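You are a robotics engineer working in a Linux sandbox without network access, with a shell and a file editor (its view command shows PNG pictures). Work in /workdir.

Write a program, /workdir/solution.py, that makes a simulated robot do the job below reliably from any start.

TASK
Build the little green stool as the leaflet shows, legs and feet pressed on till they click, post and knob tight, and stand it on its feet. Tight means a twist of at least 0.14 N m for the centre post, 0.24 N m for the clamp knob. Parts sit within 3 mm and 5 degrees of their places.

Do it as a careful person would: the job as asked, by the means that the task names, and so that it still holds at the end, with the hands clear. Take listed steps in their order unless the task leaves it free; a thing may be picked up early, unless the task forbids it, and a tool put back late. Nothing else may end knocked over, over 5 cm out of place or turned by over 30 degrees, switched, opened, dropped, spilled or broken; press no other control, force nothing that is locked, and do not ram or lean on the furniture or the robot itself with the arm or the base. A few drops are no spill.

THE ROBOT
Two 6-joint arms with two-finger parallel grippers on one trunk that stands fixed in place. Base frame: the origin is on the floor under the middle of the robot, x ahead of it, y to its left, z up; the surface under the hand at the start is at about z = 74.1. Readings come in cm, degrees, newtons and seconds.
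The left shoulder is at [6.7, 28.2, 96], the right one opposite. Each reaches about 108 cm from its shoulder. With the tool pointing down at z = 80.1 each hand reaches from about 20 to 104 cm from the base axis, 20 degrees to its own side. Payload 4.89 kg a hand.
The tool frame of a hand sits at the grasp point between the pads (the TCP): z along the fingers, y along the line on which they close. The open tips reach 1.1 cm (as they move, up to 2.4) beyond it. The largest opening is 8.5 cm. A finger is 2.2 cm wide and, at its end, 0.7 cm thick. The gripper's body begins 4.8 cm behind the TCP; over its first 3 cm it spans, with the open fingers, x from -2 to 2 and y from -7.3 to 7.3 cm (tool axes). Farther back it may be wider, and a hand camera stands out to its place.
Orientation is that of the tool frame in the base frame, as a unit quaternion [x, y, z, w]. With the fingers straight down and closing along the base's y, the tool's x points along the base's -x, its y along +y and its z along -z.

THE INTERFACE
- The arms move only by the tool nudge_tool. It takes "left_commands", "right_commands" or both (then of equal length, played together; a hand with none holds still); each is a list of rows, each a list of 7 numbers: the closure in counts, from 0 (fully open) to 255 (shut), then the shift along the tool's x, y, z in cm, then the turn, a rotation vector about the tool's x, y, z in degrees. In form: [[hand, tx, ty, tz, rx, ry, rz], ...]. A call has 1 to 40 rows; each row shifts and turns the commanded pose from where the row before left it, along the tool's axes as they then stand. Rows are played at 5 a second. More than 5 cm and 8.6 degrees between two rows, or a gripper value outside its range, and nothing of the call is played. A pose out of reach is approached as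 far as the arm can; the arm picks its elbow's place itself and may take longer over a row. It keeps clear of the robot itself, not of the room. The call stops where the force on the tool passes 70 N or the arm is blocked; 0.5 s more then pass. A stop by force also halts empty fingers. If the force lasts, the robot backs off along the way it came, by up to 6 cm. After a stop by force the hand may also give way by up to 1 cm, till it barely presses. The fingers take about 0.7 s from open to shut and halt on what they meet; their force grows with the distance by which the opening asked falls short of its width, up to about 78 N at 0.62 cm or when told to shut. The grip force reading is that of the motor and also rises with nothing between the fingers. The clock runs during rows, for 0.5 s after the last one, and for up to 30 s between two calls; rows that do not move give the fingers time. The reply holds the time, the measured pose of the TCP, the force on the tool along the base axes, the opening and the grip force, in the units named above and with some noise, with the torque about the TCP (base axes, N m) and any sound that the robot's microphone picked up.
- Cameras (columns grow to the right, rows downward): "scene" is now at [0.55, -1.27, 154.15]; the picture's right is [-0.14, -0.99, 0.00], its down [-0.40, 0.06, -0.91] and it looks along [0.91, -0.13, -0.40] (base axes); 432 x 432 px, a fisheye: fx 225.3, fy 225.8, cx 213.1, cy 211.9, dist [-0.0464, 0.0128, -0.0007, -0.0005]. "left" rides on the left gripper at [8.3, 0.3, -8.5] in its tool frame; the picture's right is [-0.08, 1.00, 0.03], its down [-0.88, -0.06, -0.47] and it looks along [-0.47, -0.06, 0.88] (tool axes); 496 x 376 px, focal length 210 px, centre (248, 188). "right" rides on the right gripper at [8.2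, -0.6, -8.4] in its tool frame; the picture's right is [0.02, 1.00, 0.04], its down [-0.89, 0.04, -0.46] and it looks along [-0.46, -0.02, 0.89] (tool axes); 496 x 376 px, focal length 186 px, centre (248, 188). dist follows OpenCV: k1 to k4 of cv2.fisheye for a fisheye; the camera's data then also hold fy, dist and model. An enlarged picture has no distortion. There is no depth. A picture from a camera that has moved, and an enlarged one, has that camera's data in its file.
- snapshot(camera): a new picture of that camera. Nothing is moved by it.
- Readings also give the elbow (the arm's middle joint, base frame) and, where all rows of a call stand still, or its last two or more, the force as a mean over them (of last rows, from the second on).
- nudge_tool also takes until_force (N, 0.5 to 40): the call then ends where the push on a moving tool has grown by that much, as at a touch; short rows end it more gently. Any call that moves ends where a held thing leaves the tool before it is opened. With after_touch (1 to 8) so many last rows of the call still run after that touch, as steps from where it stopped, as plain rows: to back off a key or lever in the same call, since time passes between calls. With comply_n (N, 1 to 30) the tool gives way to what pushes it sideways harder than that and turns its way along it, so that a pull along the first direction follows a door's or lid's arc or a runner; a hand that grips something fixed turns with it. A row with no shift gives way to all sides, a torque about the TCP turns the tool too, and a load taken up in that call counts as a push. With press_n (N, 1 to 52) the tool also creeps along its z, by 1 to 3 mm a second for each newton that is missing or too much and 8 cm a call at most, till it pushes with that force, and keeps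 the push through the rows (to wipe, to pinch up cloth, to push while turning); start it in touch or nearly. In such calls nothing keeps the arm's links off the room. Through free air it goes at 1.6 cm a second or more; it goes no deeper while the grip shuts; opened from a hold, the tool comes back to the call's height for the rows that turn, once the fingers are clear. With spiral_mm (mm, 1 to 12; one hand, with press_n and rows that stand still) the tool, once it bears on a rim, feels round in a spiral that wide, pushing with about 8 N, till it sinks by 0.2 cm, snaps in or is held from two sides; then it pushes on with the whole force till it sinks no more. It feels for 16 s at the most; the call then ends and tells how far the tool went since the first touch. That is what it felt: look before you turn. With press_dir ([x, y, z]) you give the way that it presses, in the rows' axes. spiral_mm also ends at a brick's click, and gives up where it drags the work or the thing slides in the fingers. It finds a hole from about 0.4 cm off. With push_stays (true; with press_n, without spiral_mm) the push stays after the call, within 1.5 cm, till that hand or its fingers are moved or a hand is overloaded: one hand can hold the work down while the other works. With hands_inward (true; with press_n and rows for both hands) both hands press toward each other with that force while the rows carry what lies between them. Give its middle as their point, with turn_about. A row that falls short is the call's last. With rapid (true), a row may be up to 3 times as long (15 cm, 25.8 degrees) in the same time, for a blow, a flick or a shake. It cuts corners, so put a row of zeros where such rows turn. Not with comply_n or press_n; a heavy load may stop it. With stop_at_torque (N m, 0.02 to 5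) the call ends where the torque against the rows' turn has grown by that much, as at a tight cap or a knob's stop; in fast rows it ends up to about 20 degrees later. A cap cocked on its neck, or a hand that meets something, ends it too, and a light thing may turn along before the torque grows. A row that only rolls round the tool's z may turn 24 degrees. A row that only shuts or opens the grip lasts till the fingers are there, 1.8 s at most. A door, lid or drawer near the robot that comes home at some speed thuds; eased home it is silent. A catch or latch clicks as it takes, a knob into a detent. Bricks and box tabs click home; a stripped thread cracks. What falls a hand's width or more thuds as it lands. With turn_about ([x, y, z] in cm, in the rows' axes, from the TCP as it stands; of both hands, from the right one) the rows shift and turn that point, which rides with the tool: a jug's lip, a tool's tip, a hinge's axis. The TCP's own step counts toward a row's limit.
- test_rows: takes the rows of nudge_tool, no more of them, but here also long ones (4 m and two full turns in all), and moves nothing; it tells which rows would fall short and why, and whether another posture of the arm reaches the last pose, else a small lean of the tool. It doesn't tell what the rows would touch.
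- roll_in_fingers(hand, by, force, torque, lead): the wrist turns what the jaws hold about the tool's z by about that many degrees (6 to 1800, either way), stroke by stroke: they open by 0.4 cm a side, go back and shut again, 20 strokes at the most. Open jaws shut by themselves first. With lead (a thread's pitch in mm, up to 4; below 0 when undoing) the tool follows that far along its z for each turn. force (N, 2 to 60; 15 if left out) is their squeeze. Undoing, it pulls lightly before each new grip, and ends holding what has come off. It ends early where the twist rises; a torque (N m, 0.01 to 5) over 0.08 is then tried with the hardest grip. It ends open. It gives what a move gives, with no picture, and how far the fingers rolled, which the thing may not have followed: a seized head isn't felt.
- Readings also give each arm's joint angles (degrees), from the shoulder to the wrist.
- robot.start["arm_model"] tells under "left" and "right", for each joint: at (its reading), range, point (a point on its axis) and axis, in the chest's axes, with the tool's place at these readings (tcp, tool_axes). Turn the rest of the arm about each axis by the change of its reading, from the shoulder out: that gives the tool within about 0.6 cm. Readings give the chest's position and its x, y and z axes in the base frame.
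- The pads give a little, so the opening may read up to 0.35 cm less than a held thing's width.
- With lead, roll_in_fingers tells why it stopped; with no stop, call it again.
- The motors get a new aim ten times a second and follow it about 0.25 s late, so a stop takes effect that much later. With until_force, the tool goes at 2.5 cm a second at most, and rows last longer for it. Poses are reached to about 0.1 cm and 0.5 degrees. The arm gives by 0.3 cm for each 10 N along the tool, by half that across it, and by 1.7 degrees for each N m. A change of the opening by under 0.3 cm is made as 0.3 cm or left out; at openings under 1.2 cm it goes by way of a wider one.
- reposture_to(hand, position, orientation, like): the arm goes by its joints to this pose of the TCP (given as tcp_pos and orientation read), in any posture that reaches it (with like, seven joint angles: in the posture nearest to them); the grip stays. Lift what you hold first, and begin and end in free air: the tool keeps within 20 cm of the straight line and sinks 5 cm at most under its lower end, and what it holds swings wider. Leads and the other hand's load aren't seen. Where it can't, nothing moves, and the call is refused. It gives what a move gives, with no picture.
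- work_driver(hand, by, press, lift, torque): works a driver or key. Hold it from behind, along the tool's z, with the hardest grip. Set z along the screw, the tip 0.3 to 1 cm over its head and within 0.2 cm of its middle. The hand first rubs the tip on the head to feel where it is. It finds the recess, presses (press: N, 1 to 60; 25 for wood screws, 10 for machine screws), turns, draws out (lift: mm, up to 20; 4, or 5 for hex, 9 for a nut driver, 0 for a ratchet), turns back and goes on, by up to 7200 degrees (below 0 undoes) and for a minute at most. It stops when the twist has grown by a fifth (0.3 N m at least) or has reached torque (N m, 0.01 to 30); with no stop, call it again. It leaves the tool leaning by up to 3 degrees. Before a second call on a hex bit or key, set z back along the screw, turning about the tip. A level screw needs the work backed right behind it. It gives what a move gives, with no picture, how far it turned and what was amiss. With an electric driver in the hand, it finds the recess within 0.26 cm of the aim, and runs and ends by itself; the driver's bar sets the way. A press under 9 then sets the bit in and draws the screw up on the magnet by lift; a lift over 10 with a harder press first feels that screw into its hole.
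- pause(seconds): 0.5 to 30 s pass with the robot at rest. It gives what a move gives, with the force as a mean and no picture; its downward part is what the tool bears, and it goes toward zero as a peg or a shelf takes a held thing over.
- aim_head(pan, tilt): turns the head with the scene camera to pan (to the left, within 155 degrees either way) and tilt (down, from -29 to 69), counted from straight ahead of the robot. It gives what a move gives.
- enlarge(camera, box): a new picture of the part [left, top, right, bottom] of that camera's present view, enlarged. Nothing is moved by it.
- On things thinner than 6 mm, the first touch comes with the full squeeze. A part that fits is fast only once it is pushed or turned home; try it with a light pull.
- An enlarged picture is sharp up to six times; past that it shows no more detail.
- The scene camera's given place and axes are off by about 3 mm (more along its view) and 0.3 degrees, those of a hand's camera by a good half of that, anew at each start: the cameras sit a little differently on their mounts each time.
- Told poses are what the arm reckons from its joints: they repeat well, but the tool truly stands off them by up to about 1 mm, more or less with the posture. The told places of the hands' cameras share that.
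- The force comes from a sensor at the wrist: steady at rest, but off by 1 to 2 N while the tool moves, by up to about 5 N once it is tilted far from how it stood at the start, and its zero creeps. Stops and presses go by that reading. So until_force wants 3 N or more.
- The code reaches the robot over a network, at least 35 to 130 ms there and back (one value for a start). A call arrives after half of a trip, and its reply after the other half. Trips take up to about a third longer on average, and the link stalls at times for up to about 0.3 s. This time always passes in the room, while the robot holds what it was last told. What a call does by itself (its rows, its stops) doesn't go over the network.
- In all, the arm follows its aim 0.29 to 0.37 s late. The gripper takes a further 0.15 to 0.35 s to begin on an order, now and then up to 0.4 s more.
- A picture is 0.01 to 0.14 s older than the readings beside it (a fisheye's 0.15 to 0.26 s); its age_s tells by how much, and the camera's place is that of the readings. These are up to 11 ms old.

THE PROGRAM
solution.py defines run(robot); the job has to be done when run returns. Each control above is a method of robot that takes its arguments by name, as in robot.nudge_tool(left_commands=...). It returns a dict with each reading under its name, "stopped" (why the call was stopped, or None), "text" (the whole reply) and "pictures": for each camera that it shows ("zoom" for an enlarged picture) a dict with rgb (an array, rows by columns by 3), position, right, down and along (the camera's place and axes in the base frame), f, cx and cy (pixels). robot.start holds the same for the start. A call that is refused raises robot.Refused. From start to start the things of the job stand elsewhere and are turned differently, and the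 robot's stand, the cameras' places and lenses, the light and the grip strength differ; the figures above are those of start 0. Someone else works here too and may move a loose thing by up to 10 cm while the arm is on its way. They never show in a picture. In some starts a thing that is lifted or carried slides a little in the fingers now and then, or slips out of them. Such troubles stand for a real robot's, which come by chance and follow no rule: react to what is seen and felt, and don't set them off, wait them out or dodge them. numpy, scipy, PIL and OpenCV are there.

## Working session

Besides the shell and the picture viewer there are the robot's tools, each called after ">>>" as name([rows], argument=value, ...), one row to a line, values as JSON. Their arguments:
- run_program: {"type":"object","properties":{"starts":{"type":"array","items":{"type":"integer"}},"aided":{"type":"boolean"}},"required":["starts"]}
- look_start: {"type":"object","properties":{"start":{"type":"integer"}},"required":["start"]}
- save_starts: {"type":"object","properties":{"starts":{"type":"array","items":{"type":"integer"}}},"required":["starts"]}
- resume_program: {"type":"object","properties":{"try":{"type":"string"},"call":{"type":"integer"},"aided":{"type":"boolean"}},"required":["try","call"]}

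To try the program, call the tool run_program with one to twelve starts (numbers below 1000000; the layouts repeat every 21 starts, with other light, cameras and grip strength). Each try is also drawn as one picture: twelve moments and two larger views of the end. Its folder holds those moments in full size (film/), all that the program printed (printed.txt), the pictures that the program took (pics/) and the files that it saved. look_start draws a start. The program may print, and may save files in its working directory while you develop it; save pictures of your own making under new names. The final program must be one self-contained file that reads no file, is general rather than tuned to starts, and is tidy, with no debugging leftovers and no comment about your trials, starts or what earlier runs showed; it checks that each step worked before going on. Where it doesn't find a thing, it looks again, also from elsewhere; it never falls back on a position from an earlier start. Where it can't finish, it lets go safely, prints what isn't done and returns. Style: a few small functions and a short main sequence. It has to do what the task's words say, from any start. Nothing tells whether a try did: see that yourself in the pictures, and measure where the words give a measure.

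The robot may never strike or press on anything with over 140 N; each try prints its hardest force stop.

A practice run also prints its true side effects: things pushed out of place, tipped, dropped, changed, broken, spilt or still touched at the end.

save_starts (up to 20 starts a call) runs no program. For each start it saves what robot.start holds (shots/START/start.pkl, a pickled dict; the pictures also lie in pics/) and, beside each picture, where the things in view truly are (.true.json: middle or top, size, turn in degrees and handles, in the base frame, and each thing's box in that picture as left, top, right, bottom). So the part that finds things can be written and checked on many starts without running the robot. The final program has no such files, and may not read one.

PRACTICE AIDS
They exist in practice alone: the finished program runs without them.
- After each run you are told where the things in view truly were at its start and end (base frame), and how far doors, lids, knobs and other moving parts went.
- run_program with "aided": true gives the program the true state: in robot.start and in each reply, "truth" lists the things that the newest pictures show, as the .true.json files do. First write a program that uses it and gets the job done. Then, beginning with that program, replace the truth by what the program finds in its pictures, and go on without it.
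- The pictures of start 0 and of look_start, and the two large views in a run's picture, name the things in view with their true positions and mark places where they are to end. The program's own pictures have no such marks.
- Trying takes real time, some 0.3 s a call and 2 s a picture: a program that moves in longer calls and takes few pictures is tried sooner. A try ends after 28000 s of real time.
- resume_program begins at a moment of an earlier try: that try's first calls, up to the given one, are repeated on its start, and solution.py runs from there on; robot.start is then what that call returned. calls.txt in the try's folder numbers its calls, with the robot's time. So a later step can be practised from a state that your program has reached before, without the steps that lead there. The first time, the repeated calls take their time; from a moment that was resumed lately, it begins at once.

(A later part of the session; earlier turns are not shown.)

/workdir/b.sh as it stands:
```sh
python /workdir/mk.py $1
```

>>> run_program(starts=[173,174,175,176,177,178,179,180,181,182,183,184])

```text
start 173: the program ran to its end; ended at 993 s after 582 calls; force stops 0; side effects: none; picture: runs/075_start173/film.png
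truly, at the start (base frame, cm): stool seat middle [83.2, 1.4, 75.5], turned 103.0 degrees; cross brace middle [85.8, -33.6, 75.6], turned 112.0 degrees; centre post middle [72.8, 31.9, 75.8], turned 10.0 degrees; stool leg middle [68.5, 26.0, 76.0], turned -54.0 degrees; stool leg middle [77.6, 50.5, 75.3], turned 92.0 degrees; stool leg middle [99.1, 31.3, 75.3], turned -156.0 degrees; stool leg middle [96.9, 48.3, 75.3], turned 46.0 degrees; clamp knob middle [71.0, -28.0, 75.5], turned -139.0 degrees; rubber foot middle [70.0, -20.6, 75.6], turned -100.0 degrees; rubber foot middle [71.5, -40.4, 75.6], turned 17.0 degrees; rubber foot middle [75.4, 18.3, 75.6], turned -162.0 degrees; rubber foot middle [73.1, -33.4, 75.6], turned 121.0 degrees; stool leg insert middle [78.9, 28.0, 75.3], turned -78.0 degrees; stool brace insert middle [80.2, -30.1, 74.5], turned -78.0 degrees
truly, at the end (base frame, cm): stool seat middle [77.9, 0.6, 87.2], turned 170.0 degrees; cross brace middle [77.9, 0.6, 80.0], turned -10.0 degrees; stool leg middle [87.1, 5.0, 81.5], turned -59.0 degrees; stool leg middle [70.7, 7.7, 81.5], turned -164.0 degrees; stool leg middle [68.8, -3.8, 81.5], turned 62.0 degrees; rubber foot middle [70.7, 7.7, 74.8], turned -74.0 degrees; rubber foot middle [85.1, -6.5, 74.8], turned -11.0 degrees; rubber foot middle [68.8, -3.8, 74.8], turned 31.0 degrees; rubber foot middle [87.1, 5.0, 74.8], turned 179.0 degrees
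The stool is built and stands on its feet.

start 174: the program ran to its end; ended at 1203 s after 651 calls; force stops 0; side effects: none; picture: runs/075_start174/film.png
truly, at the start (base frame, cm): stool seat middle [83.6, -10.6, 76.5], turned -177.0 degrees; cross brace middle [94.7, -35.4, 76.6], turned -141.0 degrees; centre post middle [76.5, 21.9, 76.7], turned -128.0 degrees; stool leg middle [73.4, 29.9, 77.0], turned -85.0 degrees; stool leg middle [78.3, 7.9, 76.2], turned -94.0 degrees; stool leg middle [106.0, 15.9, 76.2], turned 125.0 degrees; stool leg middle [104.9, 10.8, 76.2], turned -45.0 degrees; clamp knob middle [75.4, -46.7, 76.4], turned 3.0 degrees; rubber foot middle [74.7, -31.2, 76.6], turned 132.0 degrees; rubber foot middle [71.6, 15.2, 76.5], turned 128.0 degrees; rubber foot middle [67.8, -29.3, 75.7], turned 73.0 degrees; rubber foot middle [70.7, -38.4, 76.2], turned 4.0 degrees; stool leg insert middle [84.7, 20.2, 76.2], turned -96.0 degrees
truly, at the end (base frame, cm): stool seat middle [79.7, -12.3, 89.9], turned -37.0 degrees; cross brace middle [80.9, -10.8, 82.7], turned -37.0 degrees; stool leg middle [83.9, -20.8, 82.7], turned -100.0 degrees; stool leg middle [70.4, -10.5, 82.7], turned -124.0 degrees; stool leg middle [77.4, -1.3, 85.7], turned -4.0 degrees; rubber foot middle [78.5, 0.1, 79.2], turned -85.0 degrees; rubber foot middle [71.5, -9.1, 76.1], turned 24.0 degrees; rubber foot middle [84.9, -19.4, 76.1], turned -119.0 degrees; rubber foot middle [91.9, -10.2, 79.2], turned 107.0 degrees
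Mishap: the leg is no longer where it was seen.
Mishap: the right hand missed the foot.
Mishap: the seat is not to be seen.
Mishap: the seat is not to be seen.
The stool is built and stands on its feet.

start 175: the program ran to its end; ended at 1023 s after 601 calls; force stops 0; side effects: none; picture: runs/075_start175/film.png
truly, at the start (base frame, cm): stool seat middle [89.9, -11.6, 75.8], turned -147.0 degrees; cross brace middle [99.4, -50.8, 75.7], turned -118.0 degrees; centre post middle [64.0, 18.6, 76.0], turned -158.0 degrees; stool leg middle [65.6, 10.1, 75.9], turned -98.0 degrees; stool leg middle [91.8, 7.3, 75.5], turned -79.0 degrees; stool leg middle [93.5, 30.0, 75.5], turned -88.0 degrees; stool leg middle [87.2, 17.2, 81.7], turned 8.0 degrees; clamp knob middle [74.6, -52.7, 75.7], turned -67.0 degrees; rubber foot middle [79.7, -33.2, 75.9], turned 169.0 degrees; rubber foot middle [69.1, 7.4, 75.8], turned -18.0 degrees; rubber foot middle [78.0, -40.8, 75.9], turned -70.0 degrees; stool leg insert middle [77.8, 18.5, 75.5], turned -69.0 degrees
truly, at the end (base frame, cm): stool seat middle [85.2, -9.7, 87.3], turned -27.0 degrees; cross brace middle [85.1, -9.7, 80.1], turned -27.0 degrees; stool leg middle [80.5, -0.8, 81.6], turned 107.0 degrees; stool leg middle [89.8, -18.5, 81.6], turned 113.0 degrees; stool leg middle [95.0, -8.3, 81.6], turned -98.0 degrees; stool leg middle [75.3, -11.1, 81.6], turned 160.0 degrees; rubber foot middle [75.3, -11.1, 75.1], turned -16.0 degrees; rubber foot middle [80.5, -0.8, 75.1], turned 171.0 degrees; rubber foot middle [95.0, -8.3, 75.1], turned -43.0 degrees; rubber foot middle [89.8, -18.5, 75.1], turned -114.0 degrees
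The stool is built and stands on its feet.

start 176: the program ran to its end; ended at 1186 s after 681 calls; force stops 0; side effects: ks insert l hangs over the edge; picture: runs/075_start176/film.png
truly, at the start (base frame, cm): stool seat middle [85.9, 3.4, 75.2], turned 12.0 degrees; cross brace middle [94.7, -25.8, 75.4], turned 107.0 degrees; centre post middle [74.2, 33.3, 75.4], turned 59.0 degrees; stool leg middle [70.9, 39.5, 74.9], turned -144.0 degrees; stool leg middle [85.7, 22.3, 81.1], turned 115.0 degrees; stool leg middle [99.0, 31.3, 74.9], turned -78.0 degrees; stool leg middle [102.2, 40.8, 74.9], turned -74.0 degrees; clamp knob middle [76.1, -21.0, 75.1], turned -162.0 degrees; rubber foot middle [81.1, -28.6, 75.3], turned -168.0 degrees; rubber foot middle [80.5, -33.9, 75.3], turned 124.0 degrees; rubber foot middle [75.8, 17.5, 75.2], turned -66.0 degrees; stool leg insert middle [83.9, 26.6, 74.9], turned -73.0 degrees
truly, at the end (base frame, cm): stool seat middle [87.1, 0.6, 86.7], turned 27.0 degrees; cross brace middle [87.1, 0.6, 79.5], turned -153.0 degrees; stool leg middle [77.2, 2.0, 81.0], turned 116.0 degrees; stool leg middle [91.7, 9.4, 81.0], turned -94.0 degrees; stool leg middle [82.4, -8.2, 81.0], turned 141.0 degrees; rubber foot middle [82.4, -8.2, 74.5], turned 86.0 degrees; rubber foot middle [77.2, 2.0, 74.5], turned -18.0 degrees; rubber foot middle [91.7, 9.4, 74.5], turned 108.0 degrees
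Mishap: the seat is no longer where it was seen.
Mishap: the leg is no longer where it was seen.
Mishap: no foot is to be seen.
The stool is built and stands on its feet.

start 177: the program ran to its end; ended at 1198 s after 659 calls; force stops 0; side effects: none; picture: runs/075_start177/film.png
truly, at the start (base frame, cm): stool seat middle [81.9, -23.1, 76.2], turned -168.0 degrees; cross brace middle [83.4, -60.8, 76.3], turned -93.0 degrees; centre post middle [66.3, 17.1, 76.5], turned 40.0 degrees; stool leg middle [69.5, -3.3, 76.7], turned 167.0 degrees; stool leg middle [90.9, 0.0, 76.7], turned 130.0 degrees; stool leg middle [93.5, 10.2, 81.6], turned -3.0 degrees; stool leg middle [93.6, 17.6, 76.0], turned -57.0 degrees; clamp knob middle [65.1, -45.0, 76.1], turned -144.0 degrees; rubber foot middle [71.4, -39.1, 76.3], turned 93.0 degrees; rubber foot middle [60.1, -57.9, 76.3], turned -43.0 degrees; rubber foot middle [70.0, 7.3, 76.3], turned -24.0 degrees; rubber foot middle [57.8, -52.7, 76.0], turned 41.0 degrees; stool leg insert middle [76.9, 8.1, 76.0], turned -88.0 degrees; stool brace insert middle [74.7, -51.8, 75.1], turned -109.0 degrees
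truly, at the end (base frame, cm): stool seat middle [74.7, -19.4, 88.2], turned -108.0 degrees; cross brace middle [74.7, -19.4, 80.8], turned 72.0 degrees; stool leg middle [71.7, -9.6, 82.3], turned 90.0 degrees; stool leg middle [83.0, -13.2, 82.3], turned -14.0 degrees; stool leg middle [77.8, -29.3, 82.3], turned -149.0 degrees; stool leg middle [66.5, -25.6, 82.3], turned 117.0 degrees; clamp knob middle [74.7, -19.4, 79.3], turned 50.0 degrees; rubber foot middle [66.5, -25.6, 75.5], turned 80.0 degrees; rubber foot middle [83.0, -13.2, 75.5], turned 133.0 degrees; rubber foot middle [77.8, -29.3, 75.5], turned 56.0 degrees; rubber foot middle [71.7, -9.6, 75.5], turned -50.0 degrees
Mishap: the leg slipped out of the left hand.
The stool is built and stands on its feet.

start 178: the program ran to its end; ended at 1018 s after 565 calls; force stops 0; side effects: none; picture: runs/075_start178/film.png
truly, at the start (base frame, cm): stool seat middle [79.5, -22.9, 76.6], turned -165.0 degrees; cross brace middle [78.5, -57.7, 76.8], turned -121.0 degrees; centre post middle [73.7, 4.8, 76.8], turned -39.0 degrees; stool leg middle [74.0, 14.6, 82.6], turned -177.0 degrees; stool leg middle [94.3, -8.2, 76.3], turned -77.0 degrees; stool leg middle [88.5, 27.8, 76.3], turned 88.0 degrees; stool leg middle [98.5, 7.5, 76.3], turned 24.0 degrees; clamp knob middle [64.2, -2.1, 75.7], turned 28.0 degrees; rubber foot middle [66.8, -43.5, 76.7], turned 92.0 degrees; rubber foot middle [58.5, -61.9, 76.7], turned -55.0 degrees; rubber foot middle [59.2, -52.4, 76.7], turned 27.0 degrees; rubber foot middle [61.6, -41.1, 76.7], turned -45.0 degrees; stool brace insert middle [70.9, -55.1, 75.6], turned -107.0 degrees; stool leg insert middle [80.7, 6.9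, 76.3], turned -88.0 degrees
truly, at the end (base frame, cm): stool seat middle [78.3, -21.6, 88.2], turned -33.0 degrees; cross brace middle [78.3, -21.5, 81.0], turned 147.0 degrees; stool leg middle [74.6, -12.3, 82.5], turned -22.0 degrees; stool leg middle [68.3, -21.9, 82.5], turned 72.0 degrees; stool leg middle [82.0, -30.8, 82.5], turned -65.0 degrees; stool leg middle [88.3, -21.2, 82.5], turned -40.0 degrees; rubber foot middle [68.3, -21.9, 75.9], turned -43.0 degrees; rubber foot middle [88.3, -21.2, 75.9], turned -63.0 degrees; rubber foot middle [82.0, -30.8, 75.9], turned -27.0 degrees; rubber foot middle [74.6, -12.3, 75.9], turned -89.0 degrees
The stool is built and stands on its feet.

start 179: the program ran to its end; ended at 1046 s after 606 calls; force stops 0; side effects: none; picture: runs/075_start179/film.png
truly, at the start (base frame, cm): stool seat middle [81.4, -0.5, 76.3], turned -80.0 degrees; cross brace middle [88.2, -38.2, 76.4], turned 160.0 degrees; centre post middle [69.5, 28.7, 76.6], turned 121.0 degrees; stool leg middle [69.8, 22.3, 76.8], turned -10.0 degrees; stool leg middle [70.6, 12.4, 76.0], turned -88.0 degrees; stool leg middle [99.9, 32.0, 76.0], turned -175.0 degrees; stool leg middle [105.5, 22.2, 76.0], turned -30.0 degrees; clamp knob middle [67.8, 37.4, 76.2], turned -25.0 degrees; rubber foot middle [65.7, -24.1, 76.3], turned 77.0 degrees; rubber foot middle [68.9, -42.7, 76.3], turned -175.0 degrees; rubber foot middle [68.0, -35.7, 76.3], turned -119.0 degrees; rubber foot middle [72.0, -24.9, 76.3], turned 125.0 degrees; stool brace insert middle [78.4, -30.2, 75.1], turned -78.0 degrees; stool leg insert middle [79.6, 29.2, 76.0], turned -85.0 degrees
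truly, at the end (base frame, cm): stool seat middle [81.0, 1.5, 88.7], turned 1.0 degrees; cross brace middle [81.0, 1.5, 81.0], turned 1.0 degrees; stool leg middle [89.6, 7.7, 82.6], turned -48.0 degrees; stool leg middle [72.3, -4.8, 82.6], turned -95.0 degrees; stool leg middle [72.1, 7.5, 82.6], turned 146.0 degrees; rubber foot middle [72.3, -4.8, 75.6], turned -104.0 degrees; rubber foot middle [89.6, 7.7, 75.6], turned 55.0 degrees; rubber foot middle [72.1, 7.5, 75.6], turned 136.0 degrees
The stool is built and stands on its feet.

start 180: the program ran to its end; ended at 1188 s after 672 calls; force stops 0; side effects: none; picture: runs/075_start180/film.png
truly, at the start (base frame, cm): stool seat middle [87.6, -3.9, 75.5], turned -4.0 degrees; cross brace middle [88.2, -34.6, 75.7], turned 139.0 degrees; centre post middle [86.5, 46.8, 75.0], turned 45.0 degrees; stool leg middle [74.2, 35.6, 75.9], turned -177.0 degrees; stool leg middle [74.7, 23.4, 75.9], turned 149.0 degrees; stool leg middle [103.3, 23.8, 75.2], turned -78.0 degrees; stool leg middle [101.3, 17.8, 80.6], turned -154.0 degrees; clamp knob middle [84.1, 14.1, 74.6], turned -98.0 degrees; rubber foot middle [74.6, -27.0, 75.6], turned 69.0 degrees; rubber foot middle [68.9, -42.0, 75.6], turned 82.0 degrees; rubber foot middle [64.6, -25.4, 75.6], turned 85.0 degrees; rubber foot middle [68.9, -37.4, 75.6], turned -169.0 degrees; stool brace insert middle [79.0, -31.7, 74.4], turned -84.0 degrees; stool leg insert middle [84.0, 27.5, 75.2], turned -106.0 degrees
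truly, at the end (base frame, cm): stool seat middle [79.9, 0.6, 86.9], turned 2.0 degrees; cross brace middle [79.9, 0.6, 79.8], turned -178.0 degrees; stool leg middle [71.6, 6.1, 81.3], turned 12.0 degrees; stool leg middle [87.9, 6.6, 81.3], turned -11.0 degrees; stool leg middle [72.0, -5.3, 81.3], turned 38.0 degrees; rubber foot middle [72.0, -5.3, 74.8], turned 163.0 degrees; rubber foot middle [87.9, 6.6, 74.8], turned 71.0 degrees; rubber foot middle [71.6, 6.1, 74.8], turned -109.0 degrees
Mishap: the leg slipped out of the left hand.
Mishap: the seat slipped out of the left hand.
The stool is built and stands on its feet.

start 181: the program ran to its end; ended at 1091 s after 609 calls; force stops 0; side effects: none; picture: runs/075_start181/film.png
truly, at the start (base frame, cm): stool seat middle [87.5, -1.7, 75.1], turned -80.0 degrees; cross brace middle [94.7, -43.3, 75.2], turned 121.0 degrees; centre post middle [64.3, 30.5, 75.4], turned -19.0 degrees; stool leg middle [68.8, 37.7, 75.5], turned 44.0 degrees; stool leg middle [85.9, 14.1, 74.8], turned -90.0 degrees; stool leg middle [96.6, 24.7, 74.8], turned 100.0 degrees; stool leg middle [85.9, 22.1, 81.3], turned -61.0 degrees; clamp knob middle [69.4, 21.3, 75.0], turned 135.0 degrees; rubber foot middle [69.1, -26.4, 75.2], turned 145.0 degrees; rubber foot middle [77.4, -41.9, 75.2], turned 120.0 degrees; rubber foot middle [80.1, -29.5, 75.2], turned -5.0 degrees; rubber foot middle [71.9, -36.3, 75.2], turned -171.0 degrees; stool leg insert middle [76.9, 26.5, 74.8], turned -87.0 degrees
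truly, at the end (base frame, cm): stool seat middle [81.9, -1.6, 87.2], turned -23.0 degrees; cross brace middle [81.8, -1.6, 79.7], turned -22.0 degrees; stool leg middle [76.3, 7.2, 81.3], turned 101.0 degrees; stool leg middle [87.5, -10.5, 81.3], turned -72.0 degrees; stool leg middle [92.1, 0.7, 81.3], turned -109.0 degrees; stool leg middle [71.7, -3.9, 81.3], turned -131.0 degrees; rubber foot middle [87.5, -10.5, 74.4], turned -152.0 degrees; rubber foot middle [76.3, 7.2, 74.4], turned -61.0 degrees; rubber foot middle [71.7, -3.9, 74.4], turned -82.0 degrees; rubber foot middle [92.1, 0.7, 74.4], turned 63.0 degrees
Mishap: the seat slipped out of the right hand.
The stool is built and stands on its feet.

start 182: the program ran to its end; ended at 1052 s after 590 calls; force stops 0; side effects: none; picture: runs/075_start182/film.png
truly, at the start (base frame, cm): stool seat middle [87.5, 9.3, 76.2], turned -126.0 degrees; cross brace middle [86.7, -23.4, 76.2], turned 94.0 degrees; centre post middle [64.1, 44.4, 76.4], turned 180.0 degrees; stool leg middle [74.9, 28.4, 76.2], turned -143.0 degrees; stool leg middle [83.0, 51.4, 82.1], turned -48.0 degrees; stool leg middle [97.4, 42.0, 75.9], turned -46.0 degrees; stool leg middle [91.7, 54.2, 75.9], turned 117.0 degrees; clamp knob middle [74.5, -8.7, 76.1], turned 56.0 degrees; rubber foot middle [74.3, -28.5, 76.3], turned 5.0 degrees; rubber foot middle [73.8, -20.7, 76.3], turned -113.0 degrees; rubber foot middle [72.9, -14.4, 76.3], turned -162.0 degrees; rubber foot middle [67.3, 30.3, 76.2], turned 93.0 degrees; stool leg insert middle [77.7, 40.5, 75.9], turned -81.0 degrees; stool brace insert middle [83.4, -19.1, 75.1], turned -94.0 degrees
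truly, at the end (base frame, cm): stool seat middle [82.0, 11.6, 87.7], turned -155.0 degrees; cross brace middle [82.0, 11.6, 80.6], turned 25.0 degrees; stool leg middle [72.2, 13.4, 82.1], turned 126.0 degrees; stool leg middle [87.0, 20.3, 82.1], turned 59.0 degrees; stool leg middle [77.0, 2.9, 82.1], turned 116.0 degrees; rubber foot middle [77.0, 2.9, 75.5], turned 102.0 degrees; rubber foot middle [72.2, 13.4, 75.5], turned -42.0 degrees; rubber foot middle [87.0, 20.3, 75.5], turned -73.0 degrees; desk fan vanes middle [45.3, -75.3, 121.9], turned to 0.0 degrees (shut 0.0, open 180.0); desk fan speed dial middle [45.0, -72.5, 100.1], turned to 0.0 degrees (shut 0.0, open 120.0)
truly, parts that move: desk fan vanes turns from 0 (shut) to 180 (open) degrees: 0 at the start, 0 to 0 on the way, 0 at the end; desk fan speed dial turns from 0 (shut) to 120 (open) degrees: 0 at the start, 0 to 0 on the way, 0 at the end
The stool is built and stands on its feet.

start 183: the program ran to its end; ended at 1019 s after 595 calls; force stops 0; side effects: none; picture: runs/075_start183/film.png
truly, at the start (base frame, cm): stool seat middle [85.7, -16.5, 75.5], turned -165.0 degrees; cross brace middle [89.8, -39.9, 75.6], turned -122.0 degrees; centre post middle [81.1, -4.9, 75.0], turned 94.0 degrees; stool leg middle [70.1, 19.4, 76.0], turned -74.0 degrees; stool leg middle [90.7, 26.9, 75.3], turned 77.0 degrees; stool leg middle [98.0, 7.1, 75.3], turned -119.0 degrees; stool leg middle [99.7, 16.5, 80.9], turned 103.0 degrees; clamp knob middle [74.0, -53.2, 75.4], turned -149.0 degrees; rubber foot middle [73.9, 12.3, 75.6], turned -16.0 degrees; rubber foot middle [72.2, -57.7, 75.6], turned -106.0 degrees; rubber foot middle [71.8, -42.2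, 75.6], turned -103.0 degrees; rubber foot middle [68.0, -43.8, 75.6], turned 0.0 degrees; stool brace insert middle [81.1, -46.5, 74.4], turned -86.0 degrees; stool leg insert middle [80.5, 13.2, 75.3], turned -85.0 degrees
truly, at the end (base frame, cm): stool seat middle [83.2, -15.0, 87.4], turned -93.0 degrees; cross brace middle [83.2, -15.1, 80.0], turned -93.0 degrees; stool leg middle [76.9, -23.1, 81.5], turned 111.0 degrees; stool leg middle [77.8, -6.4, 81.5], turned -172.0 degrees; stool leg middle [89.5, -7.0, 81.5], turned -14.0 degrees; clamp knob middle [83.2, -15.0, 78.6], turned -49.0 degrees; rubber foot middle [88.6, -23.7, 74.8], turned 13.0 degrees; rubber foot middle [77.8, -6.4, 74.8], turned -118.0 degrees; rubber foot middle [76.9, -23.1, 74.8], turned 15.0 degrees; rubber foot middle [89.5, -7.0, 74.8], turned 11.0 degrees
Mishap: the left hand missed the leg.
The stool is built and stands on its feet.

start 184: the program ran to its end; ended at 1087 s after 643 calls; force stops 0; side effects: none; picture: runs/075_start184/film.png
truly, at the start (base frame, cm): stool seat middle [83.5, -4.9, 75.1], turned 86.0 degrees; cross brace middle [84.2, -43.9, 75.2], turned 172.0 degrees; centre post middle [77.6, 20.0, 75.3], turned 49.0 degrees; stool leg middle [74.4, 22.7, 75.6], turned 54.0 degrees; stool leg middle [76.3, 31.0, 75.6], turned 24.0 degrees; stool leg middle [100.4, 34.9, 74.8], turned -4.0 degrees; stool leg middle [101.3, 24.0, 74.8], turned -96.0 degrees; clamp knob middle [68.2, 23.8, 74.2], turned -22.0 degrees; rubber foot middle [67.3, -29.2, 75.2], turned 12.0 degrees; rubber foot middle [67.7, -47.1, 75.2], turned 93.0 degrees; rubber foot middle [69.4, -36.0, 75.2], turned 65.0 degrees; rubber foot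 middle [66.7, -39.7, 75.2], turned -133.0 degrees; stool brace insert middle [77.2, -38.8, 74.0], turned -96.0 degrees; stool leg insert middle [83.0, 22.5, 74.8], turned -95.0 degrees
truly, at the end (base frame, cm): stool seat middle [80.0, -7.6, 86.8], turned 18.0 degrees; cross brace middle [80.0, -7.7, 79.5], turned -162.0 degrees; stool leg middle [70.3, -4.6, 81.0], turned 111.0 degrees; stool leg middle [86.1, 0.4, 81.0], turned -83.0 degrees; stool leg middle [73.9, -15.7, 81.0], turned 134.0 degrees; rubber foot middle [70.3, -4.6, 74.4], turned 85.0 degrees; rubber foot middle [73.9, -15.7, 74.4], turned -127.0 degrees; rubber foot middle [86.1, 0.4, 74.4], turned 35.0 degrees
Mishap: the right hand missed the foot.
The stool is built and stands on its feet.
```

View /workdir/runs/075_start174/film.png

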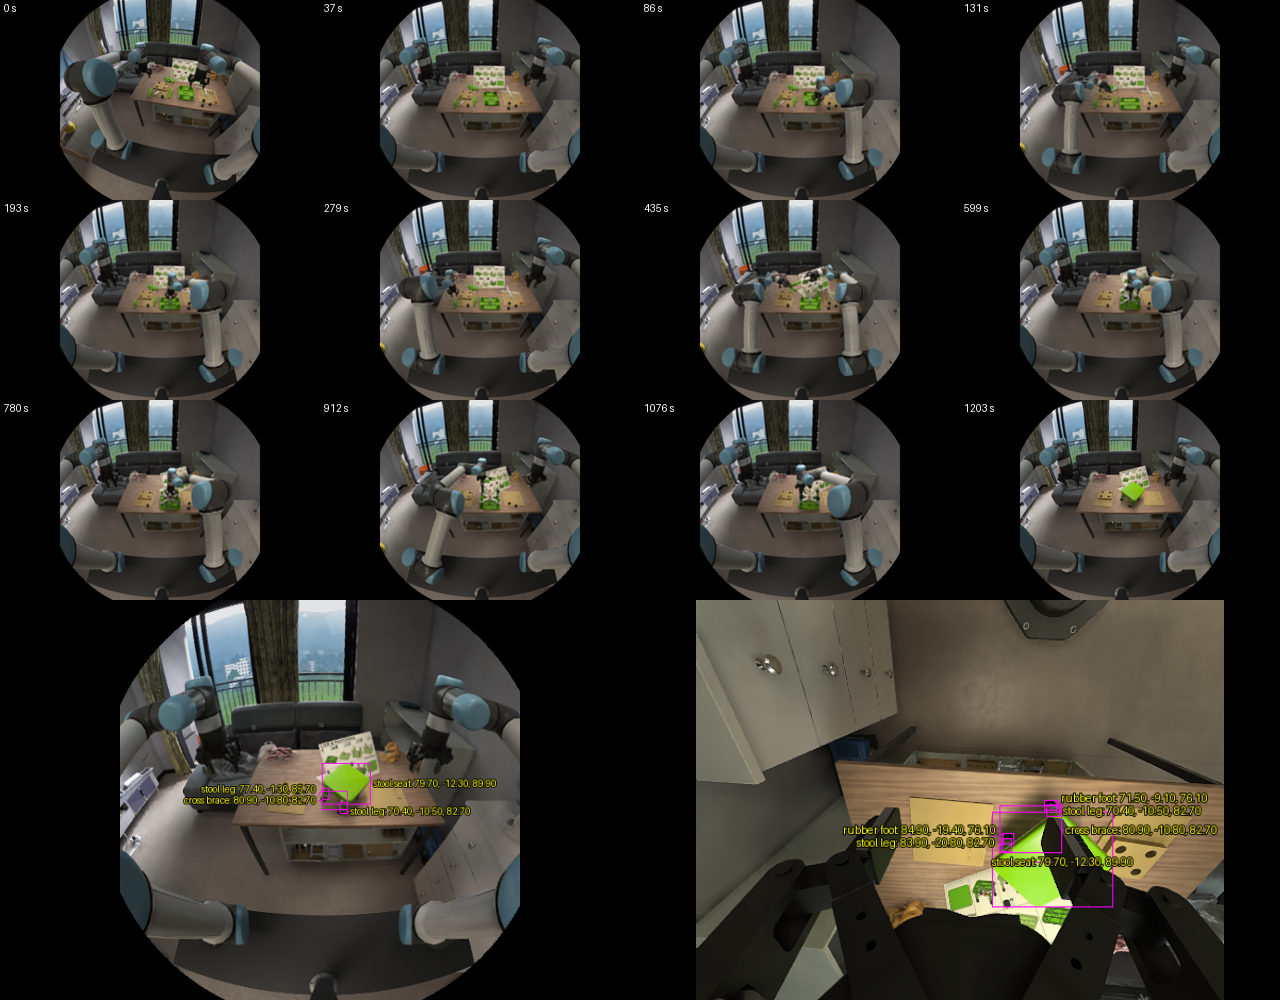

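View /workdir/runs/075_start176/film.png

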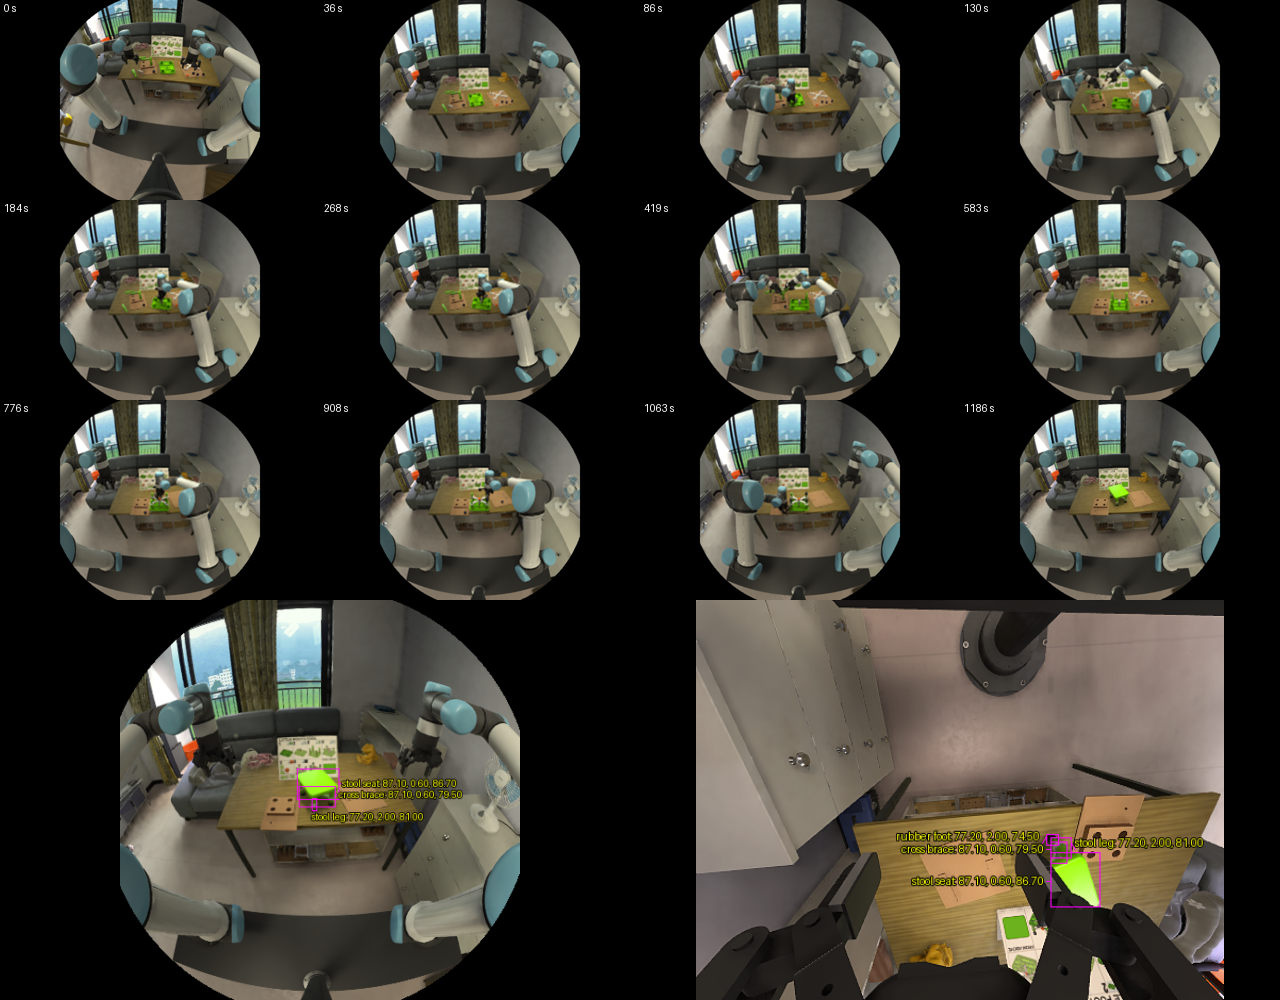

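```bash
cd /workdir && ls runs/075_start174/pics | grep png | tail -32 | tr '\n' ' '; echo; tail -70 runs/075_start174/calls.txt | tr '\n' ';'; echo; ls runs/075_start176/pics | grep png | tr '\n' ' '; cat r.sh; cat mont.py
```

```text
600_zoom.png 601_zoom.png 602_right.png 603_zoom.png 620_zoom.png 622_zoom.png 632_zoom.png 633_zoom.png 635_zoom.png 636_zoom.png 637_right.png 638_zoom.png 656_left.png 657_zoom.png 665_zoom.png 666_zoom.png 668_left.png 669_right.png 673_left.png 674_zoom.png 689_zoom.png 690_zoom.png 692_left.png 693_right.png 695_zoom.png 696_zoom.png 698_left.png 699_right.png 701_zoom.png 702_zoom.png 705_left.png 706_right.png 
582 1053.0 s enlarge;583 1053.2 s enlarge;584 1053.3 s snapshot;585 1053.5 s enlarge;586 1054.7 s nudge_tool;587 1055.9 s nudge_tool;588 1058.0 s nudge_tool;589 1076.1 s nudge_tool;590 1077.7 s nudge_tool;591 1079.1 s nudge_tool;592 1080.5 s nudge_tool;593 1082.2 s nudge_tool;594 1084.4 s nudge_tool;595 1086.8 s nudge_tool;596 1088.3 s nudge_tool;597 1089.5 s nudge_tool;598 1091.1 s nudge_tool;599 1092.7 s nudge_tool;600 1096.7 s nudge_tool;601 1102.5 s nudge_tool;602 1102.6 s snapshot;603 1102.8 s enlarge;604 1106.0 s nudge_tool;605 1107.6 s nudge_tool;606 1114.4 s nudge_tool;607 1115.8 s nudge_tool;608 1117.4 s nudge_tool;609 1119.3 s nudge_tool;610 1125.2 s nudge_tool;611 1125.3 s enlarge;612 1125.4 s enlarge;613 1129.1 s nudge_tool;614 1129.2 s snapshot;615 1129.3 s snapshot;616 1135.3 s nudge_tool;617 1138.7 s nudge_tool;618 1138.8 s snapshot;619 1139.0 s enlarge;620 1141.8 s nudge_tool;621 1143.7 s nudge_tool;622 1147.6 s nudge_tool;623 1151.3 s nudge_tool;624 1153.7 s nudge_tool;625 1156.0 s nudge_tool;626 1158.4 s nudge_tool;627 1160.0 s nudge_tool;628 1162.4 s nudge_tool;629 1163.9 s nudge_tool;630 1166.3 s nudge_tool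;631 1167.9 s nudge_tool;632 1170.3 s nudge_tool;633 1174.5 s nudge_tool;634 1174.6 s enlarge;635 1174.7 s enlarge;636 1178.5 s nudge_tool;637 1178.6 s snapshot;638 1178.8 s snapshot;639 1184.3 s nudge_tool;640 1184.4 s enlarge;641 1184.5 s enlarge;642 1188.2 s nudge_tool;643 1188.3 s snapshot;644 1188.4 s snapshot;645 1194.2 s nudge_tool;646 1194.3 s enlarge;647 1194.5 s enlarge;648 1197.5 s nudge_tool;649 1197.7 s snapshot;650 1197.8 s snapshot;651 1202.8 s nudge_tool;
000_left.png 000_right.png 000_scene.png 002_scene.png 003_left.png 004_right.png 006_zoom.png 007_zoom.png 010_left.png 011_right.png 015_left.png 017_left.png 021_right.png 024_right.png 026_right.png 029_zoom.png 030_zoom.png 032_left.png 033_right.png 040_left.png 041_zoom.png 044_zoom.png 045_zoom.png 047_left.png 048_right.png 052_zoom.png 054_zoom.png 071_zoom.png 074_zoom.png 084_zoom.png 085_zoom.png 089_zoom.png 090_zoom.png 091_zoom.png 100_zoom.png 101_zoom.png 105_zoom.png 106_zoom.png 108_right.png 109_zoom.png 112_zoom.png 113_zoom.png 115_left.png 116_right.png 117_zoom.png 118_zoom.png 122_zoom.png 123_zoom.png 125_right.png 126_zoom.png 135_right.png 136_zoom.png 191_zoom.png 194_zoom.png 211_zoom.png 213_zoom.png 222_zoom.png 223_zoom.png 226_zoom.png 227_zoom.png 228_zoom.png 237_zoom.png 238_zoom.png 241_zoom.png 242_zoom.png 243_right.png 244_zoom.png 254_zoom.png 256_zoom.png 265_zoom.png 266_zoom.png 269_zoom.png 270_zoom.png 271_zoom.png 280_zoom.png 281_zoom.png 284_zoom.png 285_zoom.png 286_right.png 287_zoom.png 297_zoom.png 299_zoom.png 308_zoom.png 309_zoom.png 312_zoom.png 313_zoom.png 314_zoom.png 322_zoom.png 323_zoom.png 327_zoom.png 328_zoom.png 329_right.png 330_zoom.png 340_zoom.png 342_zoom.png 346_zoom.png 347_zoom.png 349_left.png 350_right.png 353_zoom.png 356_zoom.png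 364_zoom.png 365_zoom.png 367_zoom.png 368_zoom.png 369_left.png 370_zoom.png 380_zoom.png 382_zoom.png 390_zoom.png 391_zoom.png 393_zoom.png 394_zoom.png 395_right.png 396_zoom.png 405_zoom.png 407_zoom.png 415_zoom.png 416_zoom.png 418_zoom.png 419_zoom.png 421_right.png 422_zoom.png 430_right.png 431_zoom.png 510_zoom.png 512_zoom.png 522_zoom.png 523_zoom.png 525_zoom.png 526_zoom.png 527_right.png 528_zoom.png 544_zoom.png 546_zoom.png 559_zoom.png 560_zoom.png 562_zoom.png 563_zoom.png 564_right.png 565_zoom.png 581_zoom.png 583_zoom.png 599_zoom.png 600_zoom.png 602_zoom.png 603_zoom.png 604_right.png 605_zoom.png 622_zoom.png 623_zoom.png 625_left.png 626_right.png 628_zoom.png 629_zoom.png 631_left.png 632_right.png 635_zoom.png 636_zoom.png 638_left.png 639_right.png 641_zoom.png 642_zoom.png 644_left.png 645_right.png 648_zoom.png 650_zoom.png 653_zoom.png 655_zoom.png 657_zoom.png 659_zoom.png 676_zoom.png 677_zoom.png 679_zoom.png 680_zoom.png 681_left.png 682_zoom.png 698_right.png 699_zoom.png 708_zoom.png 709_zoom.png 711_left.png 712_right.png 715_right.png 716_zoom.png 731_zoom.png 732_zoom.png 735_left.png 736_right.png # usage: sh r.sh runs/NNN_startS call [extra.py]
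cd /workdir; sh b.sh; echo "_RESUME='$(base64 -w0 $1/state$(printf %04d $2).pkl)'" >> solution.py; [ -n "$3" ] && cat $3 >> solution.py; true
import sys,cv2,numpy as np
# usage: mont.py out cols scale files...
out,cols,sc=sys.argv[1],int(sys.argv[2]),float(sys.argv[3])
ims=[cv2.imread(f) for f in sys.argv[4:]]
ims=[cv2.resize(i,None,fx=sc,fy=sc,interpolation=cv2.INTER_CUBIC if sc>1 else cv2.INTER_AREA) for i in ims]
for i,f in zip(ims,sys.argv[4:]):
    cv2.putText(i,f[-28:],(3,12),cv2.FONT_HERSHEY_SIMPLEX,0.4,(0,255,255),1)
h=max(i.shape[0] for i in ims);w=max(i.shape[1] for i in ims)
rows=(len(ims)+cols-1)//cols
M=np.zeros((rows*h,cols*w,3),np.uint8)
for k,i in enumerate(ims):
    r,c=divmod(k,cols);M[r*h:r*h+i.shape[0],c*w:c*w+i.shape[1]]=i
cv2.imwrite(out,M)
```

```bash
cd /workdir && P=runs/075_start174/pics; python mont.py /tmp/m.png 3 1 $P/657_zoom.png $P/665_zoom.png $P/666_zoom.png $P/668_left.png $P/669_right.png $P/674_zoom.png $P/690_zoom.png $P/692_left.png $P/693_right.png $P/698_left.png $P/699_right.png $P/705_left.png; P=runs/075_start176/pics;  python mont.py /tmp/m2.png 3 1 $P/044_zoom.png $P/297_zoom.png $P/299_zoom.png $P/330_zoom.png $P/340_zoom.png $P/342_zoom.png $P/346_zoom.png $P/349_left.png $P/353_zoom.png
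```

```text
(no output)
```

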